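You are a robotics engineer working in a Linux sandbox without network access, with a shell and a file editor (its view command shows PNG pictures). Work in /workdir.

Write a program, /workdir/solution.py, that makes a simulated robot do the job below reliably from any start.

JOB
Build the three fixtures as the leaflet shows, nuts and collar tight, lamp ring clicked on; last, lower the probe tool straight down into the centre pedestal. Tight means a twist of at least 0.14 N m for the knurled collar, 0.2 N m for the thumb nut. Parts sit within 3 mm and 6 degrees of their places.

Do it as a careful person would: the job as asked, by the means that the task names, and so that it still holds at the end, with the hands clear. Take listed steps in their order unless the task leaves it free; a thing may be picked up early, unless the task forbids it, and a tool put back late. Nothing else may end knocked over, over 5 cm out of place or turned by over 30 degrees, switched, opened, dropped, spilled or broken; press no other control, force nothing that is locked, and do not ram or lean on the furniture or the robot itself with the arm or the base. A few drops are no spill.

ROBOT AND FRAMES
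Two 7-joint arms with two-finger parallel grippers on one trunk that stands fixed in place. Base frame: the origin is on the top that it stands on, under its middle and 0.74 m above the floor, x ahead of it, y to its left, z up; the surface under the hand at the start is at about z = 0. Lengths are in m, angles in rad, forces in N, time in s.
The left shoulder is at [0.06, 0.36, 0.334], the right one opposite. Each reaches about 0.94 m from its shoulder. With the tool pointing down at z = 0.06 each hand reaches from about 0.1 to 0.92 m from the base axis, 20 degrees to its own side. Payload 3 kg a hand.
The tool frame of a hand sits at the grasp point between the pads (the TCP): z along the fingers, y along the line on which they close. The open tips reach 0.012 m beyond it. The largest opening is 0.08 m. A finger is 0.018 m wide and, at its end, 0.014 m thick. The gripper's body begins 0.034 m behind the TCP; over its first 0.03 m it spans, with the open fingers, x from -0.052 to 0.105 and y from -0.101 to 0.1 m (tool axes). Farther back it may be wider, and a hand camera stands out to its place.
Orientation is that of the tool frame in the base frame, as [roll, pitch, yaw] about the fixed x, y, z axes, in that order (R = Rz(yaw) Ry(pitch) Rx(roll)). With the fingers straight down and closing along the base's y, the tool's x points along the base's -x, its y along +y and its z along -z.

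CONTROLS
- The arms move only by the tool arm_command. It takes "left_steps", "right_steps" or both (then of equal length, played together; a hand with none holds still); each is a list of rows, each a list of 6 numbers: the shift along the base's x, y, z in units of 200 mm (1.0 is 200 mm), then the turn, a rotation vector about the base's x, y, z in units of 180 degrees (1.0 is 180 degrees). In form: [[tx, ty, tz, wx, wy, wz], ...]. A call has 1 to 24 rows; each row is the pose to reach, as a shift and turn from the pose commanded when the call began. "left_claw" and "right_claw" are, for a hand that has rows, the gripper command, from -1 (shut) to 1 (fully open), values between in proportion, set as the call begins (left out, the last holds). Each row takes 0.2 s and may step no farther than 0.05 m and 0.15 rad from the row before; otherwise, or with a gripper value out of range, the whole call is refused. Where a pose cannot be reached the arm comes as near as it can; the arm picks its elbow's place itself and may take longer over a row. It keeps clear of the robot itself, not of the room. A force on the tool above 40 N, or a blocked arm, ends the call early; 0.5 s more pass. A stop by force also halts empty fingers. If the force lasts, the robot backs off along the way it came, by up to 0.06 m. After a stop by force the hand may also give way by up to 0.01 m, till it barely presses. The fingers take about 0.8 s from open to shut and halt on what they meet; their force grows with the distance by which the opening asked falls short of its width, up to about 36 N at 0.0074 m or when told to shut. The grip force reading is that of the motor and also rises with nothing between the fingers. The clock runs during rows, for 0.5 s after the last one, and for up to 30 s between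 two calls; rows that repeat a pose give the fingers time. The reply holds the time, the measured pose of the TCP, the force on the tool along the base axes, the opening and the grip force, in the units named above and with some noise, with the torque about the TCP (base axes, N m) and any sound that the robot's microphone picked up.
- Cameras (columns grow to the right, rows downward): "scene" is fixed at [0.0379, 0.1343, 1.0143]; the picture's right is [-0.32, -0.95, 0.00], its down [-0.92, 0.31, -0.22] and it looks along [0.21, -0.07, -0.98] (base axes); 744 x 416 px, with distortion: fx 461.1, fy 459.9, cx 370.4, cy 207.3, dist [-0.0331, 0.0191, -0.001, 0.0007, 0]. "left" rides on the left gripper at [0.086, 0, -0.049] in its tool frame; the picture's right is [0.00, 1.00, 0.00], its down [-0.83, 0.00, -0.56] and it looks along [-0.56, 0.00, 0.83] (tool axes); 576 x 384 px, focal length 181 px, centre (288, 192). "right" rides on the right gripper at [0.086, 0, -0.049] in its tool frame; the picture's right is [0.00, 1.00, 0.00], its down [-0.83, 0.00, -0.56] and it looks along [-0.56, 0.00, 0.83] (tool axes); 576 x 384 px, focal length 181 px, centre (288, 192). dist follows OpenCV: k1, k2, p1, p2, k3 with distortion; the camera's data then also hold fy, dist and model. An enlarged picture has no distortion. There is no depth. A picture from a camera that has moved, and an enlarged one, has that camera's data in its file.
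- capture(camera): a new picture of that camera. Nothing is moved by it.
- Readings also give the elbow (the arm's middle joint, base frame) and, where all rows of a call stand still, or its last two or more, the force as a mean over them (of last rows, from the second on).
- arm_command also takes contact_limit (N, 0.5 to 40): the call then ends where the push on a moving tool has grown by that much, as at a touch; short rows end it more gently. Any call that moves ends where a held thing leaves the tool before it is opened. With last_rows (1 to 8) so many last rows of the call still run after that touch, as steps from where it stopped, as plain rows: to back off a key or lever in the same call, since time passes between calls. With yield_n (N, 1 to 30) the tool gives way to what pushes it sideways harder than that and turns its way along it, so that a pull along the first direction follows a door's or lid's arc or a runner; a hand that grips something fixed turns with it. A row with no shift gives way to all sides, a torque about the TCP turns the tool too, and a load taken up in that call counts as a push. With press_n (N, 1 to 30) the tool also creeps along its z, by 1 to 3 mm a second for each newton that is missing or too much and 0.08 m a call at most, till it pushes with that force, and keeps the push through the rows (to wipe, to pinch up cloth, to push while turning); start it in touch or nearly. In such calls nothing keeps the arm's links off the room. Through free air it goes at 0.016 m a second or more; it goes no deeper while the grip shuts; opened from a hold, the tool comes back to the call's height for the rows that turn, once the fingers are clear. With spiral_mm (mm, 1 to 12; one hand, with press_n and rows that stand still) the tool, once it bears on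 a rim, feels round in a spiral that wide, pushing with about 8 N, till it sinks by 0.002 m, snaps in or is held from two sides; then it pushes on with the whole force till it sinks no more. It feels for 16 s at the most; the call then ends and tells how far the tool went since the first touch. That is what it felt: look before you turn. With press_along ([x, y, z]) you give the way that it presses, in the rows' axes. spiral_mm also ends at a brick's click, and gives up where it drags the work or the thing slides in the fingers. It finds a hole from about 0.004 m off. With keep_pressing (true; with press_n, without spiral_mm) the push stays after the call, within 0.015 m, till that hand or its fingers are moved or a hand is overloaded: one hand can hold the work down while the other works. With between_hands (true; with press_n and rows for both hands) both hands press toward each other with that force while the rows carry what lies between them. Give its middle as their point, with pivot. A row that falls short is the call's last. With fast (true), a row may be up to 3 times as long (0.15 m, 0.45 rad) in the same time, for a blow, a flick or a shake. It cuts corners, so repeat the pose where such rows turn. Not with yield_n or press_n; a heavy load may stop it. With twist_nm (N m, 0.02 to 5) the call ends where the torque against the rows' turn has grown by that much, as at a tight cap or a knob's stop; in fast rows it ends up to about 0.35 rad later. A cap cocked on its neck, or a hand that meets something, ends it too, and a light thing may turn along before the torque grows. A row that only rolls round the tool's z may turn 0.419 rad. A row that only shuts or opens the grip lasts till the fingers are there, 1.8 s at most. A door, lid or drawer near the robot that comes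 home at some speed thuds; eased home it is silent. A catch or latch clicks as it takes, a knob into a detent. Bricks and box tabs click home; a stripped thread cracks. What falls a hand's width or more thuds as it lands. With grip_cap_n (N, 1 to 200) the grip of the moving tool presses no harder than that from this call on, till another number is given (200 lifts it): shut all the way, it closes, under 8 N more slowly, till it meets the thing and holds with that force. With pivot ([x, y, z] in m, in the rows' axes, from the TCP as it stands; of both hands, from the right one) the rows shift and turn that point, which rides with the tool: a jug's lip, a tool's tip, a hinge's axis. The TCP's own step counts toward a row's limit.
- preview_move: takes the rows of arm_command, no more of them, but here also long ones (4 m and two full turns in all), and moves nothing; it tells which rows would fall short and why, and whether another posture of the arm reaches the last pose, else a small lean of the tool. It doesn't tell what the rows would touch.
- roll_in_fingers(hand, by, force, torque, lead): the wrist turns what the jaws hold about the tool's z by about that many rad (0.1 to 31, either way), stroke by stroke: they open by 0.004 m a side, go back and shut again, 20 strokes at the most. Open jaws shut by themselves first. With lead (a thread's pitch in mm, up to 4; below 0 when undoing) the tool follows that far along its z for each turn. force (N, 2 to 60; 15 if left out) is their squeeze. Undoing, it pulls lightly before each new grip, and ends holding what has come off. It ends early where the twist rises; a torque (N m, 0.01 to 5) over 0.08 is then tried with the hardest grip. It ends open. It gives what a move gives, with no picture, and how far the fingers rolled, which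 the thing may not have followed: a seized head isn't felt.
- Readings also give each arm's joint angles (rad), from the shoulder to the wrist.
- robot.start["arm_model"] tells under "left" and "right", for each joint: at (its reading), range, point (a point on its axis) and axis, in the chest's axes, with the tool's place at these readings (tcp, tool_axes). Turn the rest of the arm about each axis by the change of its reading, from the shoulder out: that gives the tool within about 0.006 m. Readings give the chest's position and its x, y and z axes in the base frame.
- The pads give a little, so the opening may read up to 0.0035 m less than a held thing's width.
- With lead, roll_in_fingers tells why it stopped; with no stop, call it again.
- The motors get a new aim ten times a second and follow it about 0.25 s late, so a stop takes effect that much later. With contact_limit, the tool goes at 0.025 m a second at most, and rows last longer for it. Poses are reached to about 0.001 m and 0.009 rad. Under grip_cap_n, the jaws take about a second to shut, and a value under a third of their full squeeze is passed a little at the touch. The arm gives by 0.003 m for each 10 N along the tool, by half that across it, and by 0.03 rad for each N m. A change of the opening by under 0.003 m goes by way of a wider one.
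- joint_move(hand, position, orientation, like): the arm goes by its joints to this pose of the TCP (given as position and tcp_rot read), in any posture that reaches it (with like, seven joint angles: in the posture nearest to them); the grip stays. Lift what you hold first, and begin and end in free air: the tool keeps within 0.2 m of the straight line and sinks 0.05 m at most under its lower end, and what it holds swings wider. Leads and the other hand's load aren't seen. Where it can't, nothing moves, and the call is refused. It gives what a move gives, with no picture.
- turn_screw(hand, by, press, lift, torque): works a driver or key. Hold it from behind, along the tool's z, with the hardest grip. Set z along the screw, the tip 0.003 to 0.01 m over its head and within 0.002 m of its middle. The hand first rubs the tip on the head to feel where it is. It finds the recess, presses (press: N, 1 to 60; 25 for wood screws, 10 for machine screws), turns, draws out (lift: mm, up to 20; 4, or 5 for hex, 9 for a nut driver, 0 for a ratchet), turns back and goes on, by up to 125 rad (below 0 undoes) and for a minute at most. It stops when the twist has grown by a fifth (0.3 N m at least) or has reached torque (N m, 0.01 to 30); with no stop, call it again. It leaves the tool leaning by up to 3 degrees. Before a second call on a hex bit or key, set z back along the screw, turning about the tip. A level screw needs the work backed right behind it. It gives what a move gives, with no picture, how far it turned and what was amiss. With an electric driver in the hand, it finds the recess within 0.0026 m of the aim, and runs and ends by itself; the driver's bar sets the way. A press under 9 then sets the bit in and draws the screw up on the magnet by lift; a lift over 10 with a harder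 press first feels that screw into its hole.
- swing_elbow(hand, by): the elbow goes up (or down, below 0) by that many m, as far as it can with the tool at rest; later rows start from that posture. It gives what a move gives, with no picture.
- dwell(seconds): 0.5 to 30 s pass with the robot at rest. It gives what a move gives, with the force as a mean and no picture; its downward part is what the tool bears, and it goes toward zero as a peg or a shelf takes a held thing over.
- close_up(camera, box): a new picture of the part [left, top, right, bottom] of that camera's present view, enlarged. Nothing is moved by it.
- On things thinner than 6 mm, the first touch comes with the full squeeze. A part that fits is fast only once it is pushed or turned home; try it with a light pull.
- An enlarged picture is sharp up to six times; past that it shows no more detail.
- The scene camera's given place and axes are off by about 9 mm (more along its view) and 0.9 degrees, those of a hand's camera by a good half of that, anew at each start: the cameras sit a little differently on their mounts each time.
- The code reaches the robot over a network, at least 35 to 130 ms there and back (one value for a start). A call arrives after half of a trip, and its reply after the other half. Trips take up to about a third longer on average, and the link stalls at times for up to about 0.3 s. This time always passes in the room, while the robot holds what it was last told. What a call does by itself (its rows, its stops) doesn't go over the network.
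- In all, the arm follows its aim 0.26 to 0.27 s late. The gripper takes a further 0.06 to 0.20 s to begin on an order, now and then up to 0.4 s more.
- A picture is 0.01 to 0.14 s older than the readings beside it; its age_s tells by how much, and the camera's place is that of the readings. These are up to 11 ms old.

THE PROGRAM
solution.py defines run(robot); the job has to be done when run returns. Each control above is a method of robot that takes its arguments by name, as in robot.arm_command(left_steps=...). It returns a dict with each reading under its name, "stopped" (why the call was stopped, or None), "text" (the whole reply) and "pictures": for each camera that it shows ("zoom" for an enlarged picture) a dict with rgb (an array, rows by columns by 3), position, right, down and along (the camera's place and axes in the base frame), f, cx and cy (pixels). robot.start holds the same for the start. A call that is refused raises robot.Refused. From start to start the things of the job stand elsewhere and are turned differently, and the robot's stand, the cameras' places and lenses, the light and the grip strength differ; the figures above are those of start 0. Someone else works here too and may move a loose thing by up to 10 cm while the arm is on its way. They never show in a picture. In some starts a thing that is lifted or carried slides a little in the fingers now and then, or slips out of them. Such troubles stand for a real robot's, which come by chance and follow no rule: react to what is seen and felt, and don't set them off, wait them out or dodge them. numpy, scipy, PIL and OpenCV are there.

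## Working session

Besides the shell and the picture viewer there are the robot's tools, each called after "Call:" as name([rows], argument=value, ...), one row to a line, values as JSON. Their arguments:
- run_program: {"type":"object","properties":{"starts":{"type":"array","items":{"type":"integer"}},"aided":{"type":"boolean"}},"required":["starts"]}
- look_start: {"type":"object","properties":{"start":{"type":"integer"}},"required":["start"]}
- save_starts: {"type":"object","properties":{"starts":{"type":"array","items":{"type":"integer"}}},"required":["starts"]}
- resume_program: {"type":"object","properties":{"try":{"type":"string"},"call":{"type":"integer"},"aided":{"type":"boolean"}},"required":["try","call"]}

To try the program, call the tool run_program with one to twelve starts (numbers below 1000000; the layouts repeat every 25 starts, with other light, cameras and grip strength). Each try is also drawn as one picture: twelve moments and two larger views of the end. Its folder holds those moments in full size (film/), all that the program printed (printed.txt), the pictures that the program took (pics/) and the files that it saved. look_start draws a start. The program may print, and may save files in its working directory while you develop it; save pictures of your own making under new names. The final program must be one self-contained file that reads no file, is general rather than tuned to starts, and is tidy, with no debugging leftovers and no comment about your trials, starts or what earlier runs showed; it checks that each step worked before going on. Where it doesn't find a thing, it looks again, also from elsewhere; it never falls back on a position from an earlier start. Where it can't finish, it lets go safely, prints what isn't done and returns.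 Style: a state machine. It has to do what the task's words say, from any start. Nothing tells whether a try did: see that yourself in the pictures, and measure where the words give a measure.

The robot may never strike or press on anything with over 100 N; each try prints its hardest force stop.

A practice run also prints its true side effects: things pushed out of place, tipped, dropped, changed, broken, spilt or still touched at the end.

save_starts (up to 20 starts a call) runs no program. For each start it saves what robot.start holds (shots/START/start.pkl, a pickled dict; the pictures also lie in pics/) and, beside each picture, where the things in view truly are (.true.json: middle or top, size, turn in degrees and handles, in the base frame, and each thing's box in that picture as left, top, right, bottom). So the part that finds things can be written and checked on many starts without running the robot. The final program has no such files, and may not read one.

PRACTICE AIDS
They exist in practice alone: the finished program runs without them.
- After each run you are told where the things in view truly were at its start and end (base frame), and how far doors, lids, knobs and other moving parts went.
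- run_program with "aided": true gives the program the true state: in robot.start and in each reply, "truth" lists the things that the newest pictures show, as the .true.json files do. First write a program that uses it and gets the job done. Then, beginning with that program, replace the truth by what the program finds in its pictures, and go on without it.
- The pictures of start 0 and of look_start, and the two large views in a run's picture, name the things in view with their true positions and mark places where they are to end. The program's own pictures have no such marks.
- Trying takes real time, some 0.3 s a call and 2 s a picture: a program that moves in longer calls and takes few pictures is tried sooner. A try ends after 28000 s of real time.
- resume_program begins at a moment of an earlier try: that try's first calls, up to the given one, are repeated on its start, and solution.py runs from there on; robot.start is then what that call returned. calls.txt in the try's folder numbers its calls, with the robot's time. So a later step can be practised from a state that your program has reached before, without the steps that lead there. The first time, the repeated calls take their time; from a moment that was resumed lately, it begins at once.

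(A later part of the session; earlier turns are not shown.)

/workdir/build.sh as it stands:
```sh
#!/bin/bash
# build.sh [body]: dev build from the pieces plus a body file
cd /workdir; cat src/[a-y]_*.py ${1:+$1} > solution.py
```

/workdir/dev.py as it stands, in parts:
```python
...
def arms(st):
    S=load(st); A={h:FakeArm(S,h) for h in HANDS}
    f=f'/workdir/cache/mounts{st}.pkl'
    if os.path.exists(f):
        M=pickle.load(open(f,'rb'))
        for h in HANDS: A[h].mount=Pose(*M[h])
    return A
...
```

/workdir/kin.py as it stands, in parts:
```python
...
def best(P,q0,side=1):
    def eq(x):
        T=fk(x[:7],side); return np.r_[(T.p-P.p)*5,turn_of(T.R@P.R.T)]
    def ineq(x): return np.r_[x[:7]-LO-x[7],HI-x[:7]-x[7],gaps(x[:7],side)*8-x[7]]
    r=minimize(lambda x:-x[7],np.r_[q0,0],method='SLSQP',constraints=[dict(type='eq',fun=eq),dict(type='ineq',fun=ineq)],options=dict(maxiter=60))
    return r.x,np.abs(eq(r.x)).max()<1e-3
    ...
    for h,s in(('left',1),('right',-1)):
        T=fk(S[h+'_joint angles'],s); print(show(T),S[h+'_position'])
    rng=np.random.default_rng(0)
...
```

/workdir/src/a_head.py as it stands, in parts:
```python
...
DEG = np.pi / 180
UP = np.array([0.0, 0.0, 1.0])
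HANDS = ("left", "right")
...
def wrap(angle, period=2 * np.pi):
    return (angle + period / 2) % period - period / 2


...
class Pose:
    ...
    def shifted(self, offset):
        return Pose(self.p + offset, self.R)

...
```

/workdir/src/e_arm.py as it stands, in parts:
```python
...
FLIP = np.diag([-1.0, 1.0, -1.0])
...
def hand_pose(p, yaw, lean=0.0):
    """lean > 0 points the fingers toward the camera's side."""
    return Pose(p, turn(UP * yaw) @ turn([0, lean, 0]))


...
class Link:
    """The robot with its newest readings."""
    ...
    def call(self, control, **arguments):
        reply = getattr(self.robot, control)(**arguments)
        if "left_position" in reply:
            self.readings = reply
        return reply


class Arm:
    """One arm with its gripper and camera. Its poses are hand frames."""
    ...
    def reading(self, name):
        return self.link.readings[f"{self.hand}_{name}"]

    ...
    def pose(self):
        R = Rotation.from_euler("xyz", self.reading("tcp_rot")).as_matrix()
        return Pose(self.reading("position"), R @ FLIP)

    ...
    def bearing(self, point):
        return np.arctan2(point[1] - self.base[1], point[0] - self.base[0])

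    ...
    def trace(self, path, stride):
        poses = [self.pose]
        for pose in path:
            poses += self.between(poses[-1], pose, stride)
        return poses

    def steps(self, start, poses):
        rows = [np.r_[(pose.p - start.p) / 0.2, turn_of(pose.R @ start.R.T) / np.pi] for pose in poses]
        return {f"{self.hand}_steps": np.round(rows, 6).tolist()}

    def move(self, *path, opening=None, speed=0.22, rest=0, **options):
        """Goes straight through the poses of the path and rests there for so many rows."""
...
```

```bash
cd /workdir && cat > t1.py <<'E'
from kin import *
import sys
for r,z,lean,off in eval(sys.argv[1]):
    P=hand_pose((r,0,z),np.pi+off*DEG,lean*DEG); out=[]
    for q0 in ([-0.25,0.5,0.3,2.6,2.6,-0.3,0.5],):
        x,ok=best(P,np.array(q0)); print(r,z,lean,off,ok,x,flush=True)
    x,ok=best(P,np.array([0,0,0,2.6,0,0.5,-3.1])); print('     normal',ok,x)
E
export OMP_NUM_THREADS=1; (python3 t1.py "[(0.25,.2,0,0),(0.25,.2,20,0),(0.25,.25,30,0),(0.3,.25,30,0),(0.22,.15,0,0),(0.13,.08,-30,0),(0.13,.12,-20,0)]" > cache/a.txt & python3 t1.py  "[(0.24,.03,-30,0),(0.24,.03,-30,45),(0.24,.03,-30,-45),(0.26,.03,-30,90),(0.26,.03,-30,-90),(0.24,.03,-10,0),(0.28,.03,0,0)]" > cache/b.txt; wait); cat cache/a.txt cache/b.txt
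```

```text
0.25 0.2 0 0 True [ 0.71 -0.19 -0.64  2.63  2.96 -0.68  0.22 -0.1 ]
     normal True [ 0.   -0.82 -0.    3.14 -0.    0.82 -3.14 -0.11]
0.25 0.2 20 0 True [ 0.43 -0.46 -0.23  2.87  2.7  -0.41  0.59  0.16]
     normal True [ 0.45 -1.5  -1.15  3.29 -1.38  1.16 -2.49 -0.26]
0.25 0.25 30 0 True [ 0.31 -0.71 -0.09  2.91  2.74 -0.46  0.55  0.12]
     normal True [-0.   -3.26 -0.    3.77  0.    2.11 -3.14 -1.54]
0.3 0.25 30 0 True [ 0.35 -0.52 -0.14  2.78  2.68 -0.4   0.59  0.18]
     normal True [ 0.76 -1.73 -1.2   3.17 -1.57  1.34 -2.34 -0.13]
0.22 0.15 0 0 True [ 1.11 -0.2  -0.99  2.76  2.81 -0.52  0.43  0.06]
     normal True [ 0.74 -1.43 -1.35  3.17 -1.35  1.42 -2.37 -0.13]
0.13 0.08 -30 0 True [-0.37  0.43  0.42  2.68  2.9  -0.61  0.3  -0.04]
     normal True [-0.85 -0.51  1.24  3.15  0.76  0.92 -3.62 -0.12]
0.13 0.12 -20 0 True [-1.02  0.2   1.1   2.82  2.89 -0.6   0.35 -0.02]
     normal True [-0.   -0.8   0.    3.33  0.    0.96 -3.14 -0.3 ]
0.24 0.03 -30 0 True [-0.12  0.69  0.15  2.26  3.01 -0.72  0.14 -0.15]
     normal True [-0.    0.2   0.    2.83 -0.    0.63 -3.14  0.2 ]
0.24 0.03 -30 45 True [-0.8   0.75  0.6   2.34  2.92 -0.63  0.76 -0.05]
     normal True [ 1.17  0.53 -1.11  2.8   1.13  0.97 -3.4   0.23]
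0.24 0.03 -30 -45 True [ 0.46  0.66 -0.17  2.34  2.92 -0.63 -0.27 -0.05]
     normal True [-1.32  0.73  1.2   2.79 -1.26  1.16 -2.81  0.25]
0.26 0.03 -30 90 True [-1.3   0.82  0.94  2.5   2.67 -0.38  1.58  0.19]
     normal True [ 0.71  0.26 -0.78  2.88  1.44  0.71 -3.04  0.16]
0.26 0.03 -30 -90 True [ 0.99  0.65 -0.43  2.5   2.67 -0.38 -0.51  0.19]
     normal True [-1.16  0.52  1.16  2.87 -1.57  0.99 -3.23  0.17]
0.24 0.03 -10 0 True [-0.31  0.47  0.42  2.54  2.66 -0.38  0.55  0.2 ]
     normal True [ 0.01  0.13 -0.    3.05  0.01  0.14 -3.15 -0.02]
0.28 0.03 0 0 True [-0.2   0.4   0.36  2.56  2.53 -0.24  0.73  0.33]
     normal True [-0.04  0.21  0.21  2.99  0.64 -0.08 -3.61  0.04]
```

```bash
cd /workdir && cat > body.py <<'E'
def run(robot):
    link=Link(robot); arms={h:Arm(link,h) for h in HANDS}
    def pv(arm,*path):
        poses=arm.trace(path,(0.06,0.35))
        while len(poses)>25: poses=[poses[0]]+poses[1:][::-2][::-1]
        t=link.call('preview_move',**arm.steps(poses[0],poses[1:]))['text']
        return 'ok' if 'every row is in reach' in t else '%d:'%(len(poses)-1)+t[t.find('fall short'):][10:150]
    def jm(arm,P,like):
        try:
            r=link.call('joint_move',hand=arm.hand,position=P.p.tolist(),orientation=Rotation.from_matrix(P.R@FLIP).as_euler('xyz').tolist(),like=[float(x) for x in like])
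            print('jm',r['clock'],r['stopped'],np.round(arm.reading('joint angles'),2))
        except robot.Refused as e: print('refused',e)
    r=arms['right']; r.move(r.pose.shifted(UP*0.03),hand_pose((0.36,-0.48,0.3),0))
    a=arms['left']; home=a.reading('joint angles')
    a.move(hand_pose((0.36,0.36,0.3),0))
    for p in((0.12,0,0.1),(0.08,0,0.1),(0.04,0,0.1),(0.08,0,0.3),(0.12,0.1,0.014)): print('pole',p,pv(a,hand_pose((0.3,0.1,0.2),0),hand_pose(p,-np.pi/2)))
    def at(az,r,z,off,lean): return hand_pose(a.base+[r*np.cos(az*DEG),r*np.sin(az*DEG),z],(az+180+off)*DEG,lean*DEG)
    for sg in(1,-1):
        jm(a,at(0,0.3,0.22,0,25),[0.35*sg,-0.45,-0.14*sg,2.78,2.68*sg,-0.4,0.59*sg])
        a.roll=lambda pose: wrap(pose.yaw-a.bearing(pose.p)-np.pi)+np.pi
        for az,r_,lean,off in((11,0.128,-30,0),(-35,0.128,-30,0),(-20,0.14,-20,0),(-31,0.144,-20,40),(-31,0.144,-20,-40),(0,0.16,-10,0),(0,0.18,0,0)):
            base=[at(az,0.25,0.14,off,10),at(az,r_+0.03,0.07,off,lean/2),at(az,r_,0.016,off,lean),at(az,r_+0.01,0.04,off,lean)]
            print(sg,az,r_,lean,off,pv(a,*base))
            if az==11:
                for o2,r2 in((0,0.2),(0,0.24),(60,0.25),(90,0.27),(-60,0.25),(-90,0.27)): print('    stage',o2,r2,pv(a,*base,at(az,r2,0.04,o2,lean),at(az,r2,0.016,o2,lean)))
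        del a.roll
        jm(a,hand_pose((0.36,0.36,0.3),0),home)
E
./build.sh body.py
```

```text
(no output)
```

Call:
run_program(starts=[7])

```text
start 7: the program ran to its end; ended at 26 s after 37 calls; force stops 0; side effects: none; picture: runs/012_start7/film.png
truly, at the start (base frame, m): rotary base middle [0.267, 0.237, 0.009], turned -90.0 degrees; steel plate middle [0.347, 0.206, 0.011], turned -91.0 degrees; chrome barrel middle [0.405, 0.288, 0.022], turned -90.0 degrees; blue ring middle [0.144, 0.238, 0.005], turned -102.0 degrees; brass core middle [0.405, 0.246, 0.02], turned -90.0 degrees; trial key tool middle [0.405, -0.325, 0.056], turned -90.0 degrees; pedestal block middle [0.293, -0.416, 0.02], turned -111.0 degrees; green cell middle [0.311, 0.366, 0.013], turned -97.0 degrees; spring contact middle [0.405, 0.204, 0.024], turned -90.0 degrees; pedestal barrel middle [0.405, 0.162, 0.035], turned -90.0 degrees; trial probe tool middle [0.405, -0.269, 0.047], turned -90.0 degrees; nest base middle [0.185, -0.333, 0.006], turned -84.0 degrees; reader housing middle [0.319, -0.294, 0.007], turned -96.0 degrees; trial stylus tool middle [0.405, -0.381, 0.047], turned -90.0 degrees; knurled collar middle [0.322, 0.32, 0.007], turned -55.0 degrees; lamp ring middle [0.179, 0.384, 0.005], turned -117.0 degrees
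truly, at the end (base frame, m): rotary base middle [0.267, 0.237, 0.009], turned -90.0 degrees; steel plate middle [0.347, 0.206, 0.011], turned -91.0 degrees; chrome barrel middle [0.405, 0.288, 0.022], turned -90.0 degrees; blue ring middle [0.144, 0.238, 0.005], turned -102.0 degrees; brass core middle [0.405, 0.246, 0.02], turned -90.0 degrees; trial key tool middle [0.405, -0.325, 0.056], turned -90.0 degrees; pedestal block middle [0.293, -0.416, 0.02], turned -111.0 degrees; spring contact middle [0.405, 0.204, 0.024], turned -90.0 degrees; pedestal barrel middle [0.405, 0.162, 0.035], turned -90.0 degrees; trial probe tool middle [0.405, -0.269, 0.047], turned -90.0 degrees; nest base middle [0.185, -0.333, 0.006], turned -84.0 degrees; reader housing middle [0.319, -0.294, 0.007], turned -96.0 degrees; trial stylus tool middle [0.405, -0.381, 0.047], turned -90.0 degrees; knurled collar middle [0.322, 0.32, 0.007], turned -55.0 degrees; lamp ring middle [0.179, 0.384, 0.005], turned -117.0 degrees; thumb nut middle [0.482, 0.35, 0.009], turned -95.0 degrees
ort by 0.028 m and 0.332 rad; another posture of the arm reaches the las
    stage -60 0.25 11:: row 8, 9, 10, 11 (row 8: joint 3, 6 at its end (1 is at the shoulder); short by 0.02 m and 0.175 rad; another posture of the arm reaches t
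    stage -90 0.27 13:: row 8, 9, 10, 11, 12, 13 (row 8: joint 1, 3, 6 at its end (1 is at the shoulder); short by 0.006 m and 0.052 rad; another posture of the a
1 -35 0.128 -30 0 9:: row 7, 8, 9 (row 7: joint 1, 6 at its end (1 is at the shoulder); short by 0.015 m and 0.07 rad; another posture of the arm reaches the la
1 -20 0.14 -20 0 ok
1 -31 0.144 -20 40 ok
1 -31 0.144 -20 -40 9:: row 7, 8, 9 (row 7: joint 1, 6 at its end (1 is at the shoulder); short by 0.02 m and 0.052 rad; another posture of the arm reaches the la
1 0 0.16 -10 0 ok
1 0 0.18 0 0 7:: row 5, 6, 7 (row 5: joint 1 at its end (1 is at the shoulder); short by 0.009 m and 0.0 rad; another posture of the arm reaches the last p
jm 15.6 None [-0.02 -0.78  0.02  2.85  0.02  1.08 -0.02]
jm 20.0 None [-0.47 -0.4   0.25  2.77 -2.6  -0.38 -0.69]
-1 11 0.128 -30 0 ok
    stage 0 0.2 10:: row 8, 9, 10 (row 8: joint 1, 6 at its end (1 is at the shoulder); short by 0.029 m and 0.0 rad; another posture of the arm reaches the la
    stage 0 0.24 10:: row 8, 9, 10 (row 8: joint 1, 6 at its end (1 is at the shoulder); short by 0.049 m and 0.0 rad; another posture of the arm reaches the la
    stage 60 0.25 11:: row 8, 9, 10, 11 (row 8: joint 1, 6 at its end (1 is at the shoulder); short by 0.037 m and 0.349 rad; another posture of the arm reaches 
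    stage 90 0.27 13:: row 8, 9, 10, 11, 12, 13 (row 8: joint 1, 6 at its end (1 is at the shoulder); short by 0.026 m and 0.297 rad; another posture of the arm 
    stage -60 0.25 11:: row 8, 9, 10 (row 8: joint 1, 5, 6 at its end (1 is at the shoulder); short by 0.014 m and 0.122 rad; another posture of the arm reaches t
    stage -90 0.27 13:: row 9 (row 9: joint 5, 6 at its end (1 is at the shoulder); short by 0.019 m and 0.209 rad; another posture of the arm reaches the last po
-1 -35 0.128 -30 0 ok
-1 -20 0.14 -20 0 ok
-1 -31 0.144 -20 40 ok
-1 -31 0.144 -20 -40 ok
-1 0 0.16 -10 0 7:: row 7 (row 7: the arm would meet the robot's body; short by 0.023 m and 0.0 rad; another posture of the arm reaches the last pose)
-1 0 0.18 0 0 7:: row 5, 6, 7 (row 5: joint 1 at its end (1 is at the shoulder); short by 0.007 m and 0.0 rad; another posture of the arm reaches the last p
jm 25.6 None [-0.01 -0.78  0.02  2.85  0.01  1.08 -0.  ]
```

```bash
cd /workdir && cat $(ls -d runs/*_start7 | tail -1)/printed.txt | head -24
```

```text
pole (0.12, 0, 0.1) ok
pole (0.08, 0, 0.1) 10:: row 10 (row 10: the arm would meet the robot's body; short by 0.033 m and 0.192 rad; no clear posture reaches the last pose from here; it 
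pole (0.04, 0, 0.1) 10:: row 9, 10 (row 9: the arm would meet the robot's body; short by 0.011 m and 0.052 rad; no clear posture reaches the last pose from here)
pole (0.08, 0, 0.3) ok
pole (0.12, 0.1, 0.014) 10:: row 10 (row 10: the arm would meet the robot's body; short by 0.008 m and 0.052 rad; another posture of the arm reaches the last pose)
jm 10.2 None [ 0.42 -0.4  -0.23  2.76  2.67 -0.37  0.59]
1 11 0.128 -30 0 ok
    stage 0 0.2 10:: row 8, 9, 10 (row 8: joint 3, 5, 6 at its end (1 is at the shoulder); short by 0.012 m and 0.0 rad; another posture of the arm reaches the
    stage 0 0.24 10:: row 8, 9, 10 (row 8: joint 3, 5, 6 at its end (1 is at the shoulder); short by 0.033 m and 0.0 rad; another posture of the arm reaches the
    stage 60 0.25 11:: row 8, 9, 10 (row 8: joint 5, 6 at its end (1 is at the shoulder); short by 0.015 m and 0.122 rad; another posture of the arm reaches the 
    stage 90 0.27 13:: row 9, 10 (row 9: joint 5, 6 at its end (1 is at the shoulder); short by 0.028 m and 0.332 rad; another posture of the arm reaches the las
    stage -60 0.25 11:: row 8, 9, 10, 11 (row 8: joint 3, 6 at its end (1 is at the shoulder); short by 0.02 m and 0.175 rad; another posture of the arm reaches t
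    stage -90 0.27 13:: row 8, 9, 10, 11, 12, 13 (row 8: joint 1, 3, 6 at its end (1 is at the shoulder); short by 0.006 m and 0.052 rad; another posture of the a
1 -35 0.128 -30 0 9:: row 7, 8, 9 (row 7: joint 1, 6 at its end (1 is at the shoulder); short by 0.015 m and 0.07 rad; another posture of the arm reaches the la
1 -20 0.14 -20 0 ok
1 -31 0.144 -20 40 ok
1 -31 0.144 -20 -40 9:: row 7, 8, 9 (row 7: joint 1, 6 at its end (1 is at the shoulder); short by 0.02 m and 0.052 rad; another posture of the arm reaches the la
1 0 0.16 -10 0 ok
1 0 0.18 0 0 7:: row 5, 6, 7 (row 5: joint 1 at its end (1 is at the shoulder); short by 0.009 m and 0.0 rad; another posture of the arm reaches the last p
jm 15.6 None [-0.02 -0.78  0.02  2.85  0.02  1.08 -0.02]
jm 20.0 None [-0.47 -0.4   0.25  2.77 -2.6  -0.38 -0.69]
-1 11 0.128 -30 0 ok
    stage 0 0.2 10:: row 8, 9, 10 (row 8: joint 1, 6 at its end (1 is at the shoulder); short by 0.029 m and 0.0 rad; another posture of the arm reaches the la
    stage 0 0.24 10:: row 8, 9, 10 (row 8: joint 1, 6 at its end (1 is at the shoulder); short by 0.049 m and 0.0 rad; another posture of the arm reaches the la
```

```bash
cd /workdir && cat > body.py <<'E'
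def run(robot):
    link=Link(robot); arms={h:Arm(link,h) for h in HANDS}
    def pv(arm,*path):
        poses=arm.trace(path,(0.06,0.35))
        while len(poses)>25: poses=[poses[0]]+poses[1:][::-2][::-1]
        t=link.call('preview_move',**arm.steps(poses[0],poses[1:]))['text']
        return 'ok' if 'every row is in reach' in t else t[t.find('(row'):][:60]
    r=arms['right']; r.move(r.pose.shifted(UP*0.03),hand_pose((0.36,-0.48,0.3),0))
    a=arms['left']
    a.move(hand_pose((0.36,0.36,0.2),0))
    def at(az,r,z,off,lean): return hand_pose(a.base+[r*np.cos(az*DEG),r*np.sin(az*DEG),z],(az+off)*DEG,lean*DEG)
    for az,lean,off,z in [(0,l,0,0.015) for l in(0,15,30,38,45,50)]+[(0,45,o,0.015) for o in(-45,-30,-15,15,30,45)]+[(-35,45,0,0.015),(30,45,0,0.015),(0,45,0,0.03),(0,60,0,0.03),(0,45,0,0.06),(0,30,30,0.015),(0,30,-45,0.015),(0,30,60,0.015),(0,30,90,0.015),(0,30,-90,0.015),(0,0,45,0.015),(0,0,-45,0.015),(0,0,90,0.015),(0,0,-90,0.015),(0,0,-135,0.015),(0,0,-180,0.015),(0,0,0,0.07),(0,0,0,0.15)]:
        lo,hi=0.09,0.29; why=''
        for i in range(6):
            m=(lo+hi)/2; t=pv(a,at(az,0.3,0.12,off,lean),at(az,max(m+0.03,0.2) if lean>20 else m,z+0.05,off,lean),at(az,m,z,off,lean))
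            if t=='ok': hi=m
            else: lo=m; why=t
        print(az,lean,off,z,'%.0f'%(hi*1000),why[8:44])
E
./build.sh body.py
```

```text
(no output)
```

Call:
run_program(starts=[7])

```text
start 7: the program ran to its end; ended at 20 s after 182 calls; force stops 0; side effects: none; picture: runs/013_start7/film.png
truly, at the start (base frame, m): rotary base middle [0.267, 0.237, 0.009], turned -90.0 degrees; steel plate middle [0.347, 0.206, 0.011], turned -91.0 degrees; chrome barrel middle [0.405, 0.288, 0.022], turned -90.0 degrees; blue ring middle [0.144, 0.238, 0.005], turned -102.0 degrees; brass core middle [0.405, 0.246, 0.02], turned -90.0 degrees; trial key tool middle [0.405, -0.325, 0.056], turned -90.0 degrees; pedestal block middle [0.293, -0.416, 0.02], turned -111.0 degrees; green cell middle [0.311, 0.366, 0.013], turned -97.0 degrees; spring contact middle [0.405, 0.204, 0.024], turned -90.0 degrees; pedestal barrel middle [0.405, 0.162, 0.035], turned -90.0 degrees; trial probe tool middle [0.405, -0.269, 0.047], turned -90.0 degrees; nest base middle [0.185, -0.333, 0.006], turned -84.0 degrees; reader housing middle [0.319, -0.294, 0.007], turned -96.0 degrees; trial stylus tool middle [0.405, -0.381, 0.047], turned -90.0 degrees; knurled collar middle [0.322, 0.32, 0.007], turned -55.0 degrees; lamp ring middle [0.179, 0.384, 0.005], turned -117.0 degrees
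truly, at the end (base frame, m): rotary base middle [0.267, 0.237, 0.009], turned -90.0 degrees; steel plate middle [0.347, 0.206, 0.011], turned -91.0 degrees; chrome barrel middle [0.405, 0.288, 0.022], turned -90.0 degrees; blue ring middle [0.144, 0.238, 0.005], turned -102.0 degrees; brass core middle [0.405, 0.246, 0.02], turned -90.0 degrees; trial key tool middle [0.405, -0.325, 0.056], turned -90.0 degrees; pedestal block middle [0.293, -0.416, 0.02], turned -111.0 degrees; spring contact middle [0.405, 0.204, 0.024], turned -90.0 degrees; pedestal barrel middle [0.405, 0.162, 0.035], turned -90.0 degrees; trial probe tool middle [0.405, -0.269, 0.047], turned -90.0 degrees; nest base middle [0.185, -0.333, 0.006], turned -84.0 degrees; reader housing middle [0.319, -0.294, 0.007], turned -96.0 degrees; trial stylus tool middle [0.405, -0.381, 0.047], turned -90.0 degrees; knurled collar middle [0.322, 0.32, 0.007], turned -55.0 degrees; lamp ring middle [0.179, 0.384, 0.005], turned -117.0 degrees; thumb nut middle [0.482, 0.35, 0.009], turned -95.0 degrees
0 0 0 0.015 240 joint 4 at its end (1 is at the shou
0 15 0 0.015 196 the arm would meet the robot's body;
0 30 0 0.015 162 the arm would meet the robot's body;
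0 38 0 0.015 146 the arm would meet the robot's body;
0 45 0 0.015 134 the arm would meet the robot's body;
0 50 0 0.015 121 the arm would meet the robot's body;
0 45 -45 0.015 134 the arm would meet the robot's body;
0 45 -30 0.015 134 the arm would meet the robot's body;
0 45 -15 0.015 134 the arm would meet the robot's body;
0 45 15 0.015 134 the arm would meet the robot's body;
0 45 30 0.015 134 the arm would meet the robot's body;
0 45 45 0.015 131 the arm would meet the robot's body;
-35 45 0 0.015 137 the arm would meet the robot's body;
30 45 0 0.015 128 the arm would meet the robot's body;
0 45 0 0.03 134 the arm would meet the robot's body;
0 60 0 0.03 112 the arm would meet the robot's body;
0 45 0 0.06 112 joint 4 at its end (1 is at the shou
0 30 30 0.015 159 the arm would meet the robot's body;
0 30 -45 0.015 140 the arm would meet the robot's body;
0 30 60 0.015 159 the arm would meet the robot's body;
0 30 90 0.015 202 the arm would meet the robot's body;
0 30 -90 0.015 202 the arm would meet the robot's body;
0 0 45 0.015 240 joint 4 at its end (1 is at the shou
0 0 -45 0.015 240 joint 4 at its end (1 is at the shou
0 0 90 0.015 243 joint 4 at its end (1 is at the shou
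0 0 -90 0.015 243 joint 4 at its end (1 is at the shou
0 0 -135 0.015 243 joint 4 at its end (1 is at the shou
0 0 -180 0.015 290 joint 7 at its end (1 is at the shou
0 0 0 0.07 262 the arm would meet the robot's body;
0 0 0 0.15 265 the arm would meet the robot's body;
```

```bash
cd /workdir; ls; cat build.sh; wc -l src/*; cat src/a_head.py src/b_parts.py
```

```text
body.py
build.sh
cache
cal0.py
dev.py
kin.py
lib0.py
meas.py
meas2.py
meas3.py
meas4.py
mont.py
mount0.pkl
mounts.pkl
pics
runs
shots
solution.py
src
start0
t1.py
t2.py
t3.py
v
vis0.py
#!/bin/bash
# build.sh [body]: dev build from the pieces plus a body file
cd /workdir; cat src/[a-y]_*.py ${1:+$1} > solution.py
  163 src/a_head.py
   94 src/b_parts.py
  234 src/c_fit.py
  157 src/d_find.py
  143 src/e_arm.py
  791 total
"""Builds the three fixtures of the FIXTURE ROW leaflet with two arms and their hand cameras."""
import re
from collections import namedtuple
from itertools import islice

import cv2
import numpy as np
from scipy.optimize import least_squares
from scipy.spatial.transform import Rotation

MM = 0.001
DEG = np.pi / 180
UP = np.array([0.0, 0.0, 1.0])
HANDS = ("left", "right")


# ---------------------------------------------------------------- geometry

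def turn(vector):
    return Rotation.from_rotvec(vector).as_matrix()


def turn_of(matrix):
    return Rotation.from_matrix(matrix).as_rotvec()


def wrap(angle, period=2 * np.pi):
    return (angle + period / 2) % period - period / 2


def unit(vector):
    return vector / np.linalg.norm(vector, axis=-1, keepdims=True)


class Pose:
    """A rigid placement: a position p and a rotation R."""

    def __init__(self, p=(0, 0, 0), R=None):
        self.p = np.array(p, float)
        self.R = np.eye(3) if R is None else R

    @staticmethod
    def level(p, yaw):
        return Pose(p, turn(UP * yaw))

    def __mul__(self, other):
        return Pose(self.p + self.R @ other.p, self.R @ other.R)

    def inv(self):
        return Pose(-self.p @ self.R, self.R.T)

    def to_world(self, points):
        return np.asarray(points) @ self.R.T + self.p

    def to_local(self, points):
        return (np.asarray(points) - self.p) @ self.R

    def shifted(self, offset):
        return Pose(self.p + offset, self.R)

    @property
    def yaw(self):
        return np.arctan2(self.R[1, 0] - self.R[0, 1], self.R[0, 0] + self.R[1, 1])

    @property
    def tilt(self):
        return np.arccos(np.clip(self.R[2, 2], -1, 1))


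class Prism:
    """An upright prism with a rounded-rectangle outline, given in mm.

    kind: "solid" has edges and hides things, "bulk" only hides things,
    "rim" is the mouth of a hole and "line" is a printed outline.
    """

    def __init__(self, kind, u, v, half_u, half_v, corner, low, high):
        self.kind = kind
        self.centre = np.array([u, v]) * MM
        self.half = np.array([half_u, half_v]) * MM
        self.corner, self.low, self.high = corner * MM, low * MM, high * MM

    def outline(self, spacing):
        """Points round the outline and the outward normal at each."""
        a, b = self.half - self.corner
        points, normals = [], []
        for k, (su, sv) in enumerate(((1, 1), (-1, 1), (-1, -1), (1, -1))):
            if self.corner > 0.4 * MM:
                n = max(int(self.corner * np.pi / 2 / spacing), 5 if max(a, b) < 1e-6 else 1)
                angle = (k + (np.arange(n) + 0.5) / n) * np.pi / 2
                normals.append(np.c_[np.cos(angle), np.sin(angle)])
                points.append([su * a, sv * b] + self.corner * normals[-1])
            normal = np.array([(su - sv) / 2, (su + sv) / 2])
            half_side, along = (a, [1, 0]) if normal[1] else (b, [0, 1])
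            n = int(2 * half_side / spacing + 0.5)
            if n:
                steps = ((np.arange(n) + 0.5) / n * 2 - 1) * half_side
                normals.append(np.tile(normal, (n, 1)))
                points.append(normal * self.half + steps[:, None] * along)
        return np.vstack(points) + self.centre, np.vstack(normals)

    def distance(self, points):
        """Signed distance of points (last axis x, y, z) from the prism."""
        q = np.abs(points[..., :2] - self.centre) - (self.half - self.corner)
        side = np.linalg.norm(np.maximum(q, 0), axis=-1) + np.minimum(q.max(-1), 0) - self.corner
        ends = np.maximum(self.low - points[..., 2], points[..., 2] - self.high)
        return np.hypot(np.maximum(side, 0), np.maximum(ends, 0)) + np.minimum(np.maximum(side, ends), 0)


def box(half_u, half_v, corner, low, high, u=0, v=0, kind="solid"):
    return Prism(kind, u, v, half_u, half_v, corner, low, high)


def rod(radius, low, high, u=0, v=0, kind="solid"):
    return Prism(kind, u, v, radius, radius, radius, low, high)


def hole(radius, z, u=0, v=0):
    return Prism("rim", u, v, radius, radius, radius, z, z)


def pocket(half_u, half_v, corner, z, u=0, v=0, kind="rim"):
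    return Prism(kind, u, v, half_u, half_v, corner, z, z)


def bodies(shape):
    return [prism for prism in shape if prism.kind in ("solid", "bulk")]


def shape_size(shape):
    """How far the shape reaches from its upright axis."""
    return max(np.linalg.norm(np.abs(p.centre) + p.half - p.corner) + p.corner for p in shape)


def moved(shape, u, z):
    """A copy of the shape, shifted by so many mm."""
    return [Prism(p.kind, p.centre[0] / MM + u, p.centre[1] / MM, *p.half / MM, p.corner / MM, p.low / MM + z, p.high / MM + z)
            for p in shape]


def skin(shape):
    """Points spread over the walls and tops of a shape."""
    points = []
    for prism in bodies(shape):
        rim = prism.outline(3 * MM)[0]
        for z in np.linspace(prism.low, prism.high, int((prism.high - prism.low) / (8 * MM)) + 2):
            points.append(np.c_[rim, np.full(len(rim), z)])
        top = step_grid(*((half, 8 * MM) for half in prism.half), 0) + np.r_[prism.centre, prism.high]
        points.append(top[prism.distance(top) < 1e-6])
    return np.vstack(points)


def distance(shape, points):
    """Signed distance of each point from the shape."""
    return np.min([prism.distance(points) for prism in bodies(shape)], 0)


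def step_grid(*ranges):
    """All combinations of the ranges, each a (limit, stride) pair or 0."""
    lines = [np.arange(-round(r[0] / r[1]), round(r[0] / r[1]) + 1) * r[1] if r else [0.0] for r in ranges]
    return np.stack(np.meshgrid(*lines, indexing="ij"), -1).reshape(-1, len(ranges))


# ---------------------------------------------------------------- the things of the job
# Sizes in mm. A thing's frame has its origin under its middle, u along the row and v away from the robot.

class Kind:
    """What a thing looks like.

    face: the height of the outline by which it is searched for.
    period: the turn after which it looks the same (0 for a round thing).
    paint: a prism inside it, on whose outline the colour is read.
    tint: its colour against the table's, as log red/green and log blue/green.
    """

    def __init__(self, name, shape, face=0, period=360, paint=None, tint=(0, 0)):
        self.name, self.shape, self.paint, self.tint = name, shape, paint, np.array(tint)
        self.face, self.period = face * MM, period * DEG
        self.height = max(prism.high for prism in shape)
        self.size = shape_size(shape)
        self.skin = skin(shape)


RUST, BRASS, RED = (0.6, -0.38), (0.22, -0.7), (1.2, 0.08)
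BASE_PLATE = Kind("base plate", [
    box(178.4, 58.3, 0, 0, 12, v=0.6), pocket(46.7, 26.7, 0, 12, u=-118, kind="line"),
    pocket(31.7, 40.75, 0, 12, v=11, kind="line"), pocket(52.7, 26.7, 0, 12, u=122, kind="line"),
    rod(2.5, 12, 20.5, -158, -18, "bulk"), rod(2.5, 12, 22, -22.2, 0, "bulk"), rod(2.5, 12, 22, 22.2, 0, "bulk"),
    rod(2.5, 12, 19.5, 106, 0, "bulk"), rod(3, 12, 37, -86.2, 0, "bulk"), rod(3, 12, 38, 158.7, 0, "bulk")],
    12, 360, pocket(170, 50, 0, 10))
PARTS_RACK = Kind("parts rack", [box(84.5, 16.5, 0, 3, 13.5), box(98.5, 16.6, 0, 0, 3)],
                  13.5, 180, pocket(80, 13, 0, 8), RUST)
TOOL_RACK = Kind("tool rack", [box(84, 14, 0, 38.4, 49.5), box(98, 14, 0, 0, 3),
                               box(3, 14, 0, 3, 38.4, u=-81), box(3, 14, 0, 3, 38.4, u=81)],
                 49.5, 180, pocket(80, 11, 0, 42), RUST)
LEAFLET = Kind("leaflet", [box(210, 148.5, 0, -1, 0, v=148.5)])
LEAFLET_SLOPE = 62 * DEG
STAND = Kind("plate stand", [box(28, 15, 0, 0, 3), box(2, 15, 0, 3, 11, u=-11), box(2, 15, 0, 3, 11, u=11)],
             3, 180, pocket(25, 12, 0, 2), RUST)

ROTARY = Kind("rotary base", [
    box(46, 26, 3, 0, 12), hole(10.3, 12, -14), hole(3.7, 12, 32), hole(2.8, 12, -40, -18),
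    rod(1.9, 12, 16.3, -30, 12), rod(1.9, 12, 16.3, 2, -12)], 12, 360, pocket(42, 22, 0, 9))
NEST = Kind("nest base", [
    box(51.8, 25.9, 3, 0, 12.6), pocket(31.4, 20.45, 0, 12.6, u=-16), hole(3, 8.6, -16), hole(3.55, 12.6, 36.5)],
    12.6, 360, pocket(48, 22, 0, 9))
PEDESTAL = Kind("pedestal block", [
    box(30.4, 39.9, 3, 0, 5.1), box(13.4, 13.4, 0, 5.1, 33.5, v=-11), rod(11, 33.5, 39.7, 0, -11),
    hole(8.85, 39.7, 0, -11), rod(9.1, 5.1, 15, 0, 25.3), hole(7.5, 15, 0, 25.3),
    hole(3.1, 5.1, -22.5, -11), hole(3.1, 5.1, 22.5, -11)], 5.1, 360, pocket(27, 36, 0, 4))
HOUSING = Kind("reader housing", [
    box(30.8, 19.9, 4, 0, 15), pocket(26.9, 16, 2, 15), hole(2.9, 13.5, 16, 5)],
    15, 360, pocket(26, 16, 0, 12), (0.12, -0.7))
STEEL = Kind("steel plate", [
    box(21.8, 18.9, 2, 0, 4.9), hole(10.7, 4.9), hole(2.75, 4.9, -16, 12), hole(2.75, 4.9, 16, -12)],
    4.9, 180, pocket(18, 15, 8, 4))
NUT = Kind("thumb nut", [rod(12.2, 7, 16.9), hole(3.25, 16.9), rod(7.4, 0, 7)],
           16.9, 0, hole(8, 15), BRASS)
BLUE_RING = Kind("blue ring", [rod(14.9, 0, 9), hole(10.95, 9)], 9, 0, hole(13, 8), (-0.68, 0.56))
LAMP_RING = Kind("lamp ring", [rod(11.3, 0, 10), hole(3.1, 10)], 10, 0, hole(7.5, 9), RED)
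COLLAR = Kind("knurled collar", [rod(13.6, 0, 13), hole(8.75, 13)], 13, 0, hole(11.2, 12))
CELL = Kind("green cell", [rod(7.05, 0, 23.6), rod(2.15, 23.6, 25)], 23.6, 0, hole(3, 22))
CHROME = Kind("chrome barrel", [rod(9.9, 0, 36), hole(7.15, 36)], 36, 0, hole(8.5, 35))
CORE = Kind("brass core", [rod(8.9, 23.7, 30.8), pocket(1.75, 4.5, 0, 30.8), rod(6.8, 0, 23.7)],
            30.8, 180, hole(6.5, 29), BRASS)
CONTACT = Kind("spring contact", [rod(5.4, 0, 37), rod(1.7, 37, 40.3)], 37, 0, hole(3.5, 25), RED)
BARREL = Kind("pedestal barrel", [rod(8.5, 0, 62), hole(2.5, 62)], 62, 0, hole(5.5, 60))
PROBE = Kind("probe tool", [
    box(14.6, 9.9, 3.5, 51.5, 64), box(9.1, 7.8, 0, 47, 51.5), box(6.35, 6.35, 0, 35.4, 47), rod(1.1, 0, 35.4),
    pocket(3.8, 5.7, 0, 64, u=-8.3), pocket(3.8, 5.7, 0, 64, u=8.3), box(20.5, 1.5, 0, 54, 58, kind="bulk")],
    64, 180, pocket(11, 7, 0, 60))
KEY = Kind("key tool", [
    box(15.7, 10.7, 3.5, 45.2, 61.3), box(10.8, 9.1, 0, 39.6, 45.2), box(8.35, 8.35, 0, 24.5, 39.6),
    box(1.33, 3.9, 0, 0, 24.5), pocket(3.8, 5.7, 0, 61.3, u=-9.5), pocket(3.8, 5.7, 0, 61.3, u=9.5),
    box(21.5, 1.5, 0, 50, 54, kind="bulk")], 61.3, 180, pocket(12, 8, 0, 57))
STYLUS = Kind("stylus tool", [
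    box(13.8, 10.35, 3.5, 53.6, 68.7), box(8.9, 8.9, 0, 49, 53.6), box(7.1, 7.1, 0, 38, 49), rod(2.44, 0, 38),
    pocket(3.8, 5.7, 0, 68.7, u=-7.55), pocket(3.8, 5.7, 0, 68.7, u=7.55), box(19.5, 1.5, 0, 58, 62, kind="bulk")],
    68.7, 180, pocket(10, 7, 0, 64))


# What each rack holds: the part, its place along the rack and the height of its foot.
SLOTS = {PARTS_RACK: ((CHROME, -63, 4), (CORE, -21, 4), (CONTACT, 21, 4), (BARREL, 63, 4)),
         TOOL_RACK: ((PROBE, -56, 14.5), (KEY, 0, 25.5), (STYLUS, 56, 12))}


class Thing:
    """A thing of some kind and where it was last seen."""

    def __init__(self, kind, pose):
        self.kind, self.pose = kind, pose

    @property
    def points(self):
        return self.pose.to_world(self.kind.skin)
```

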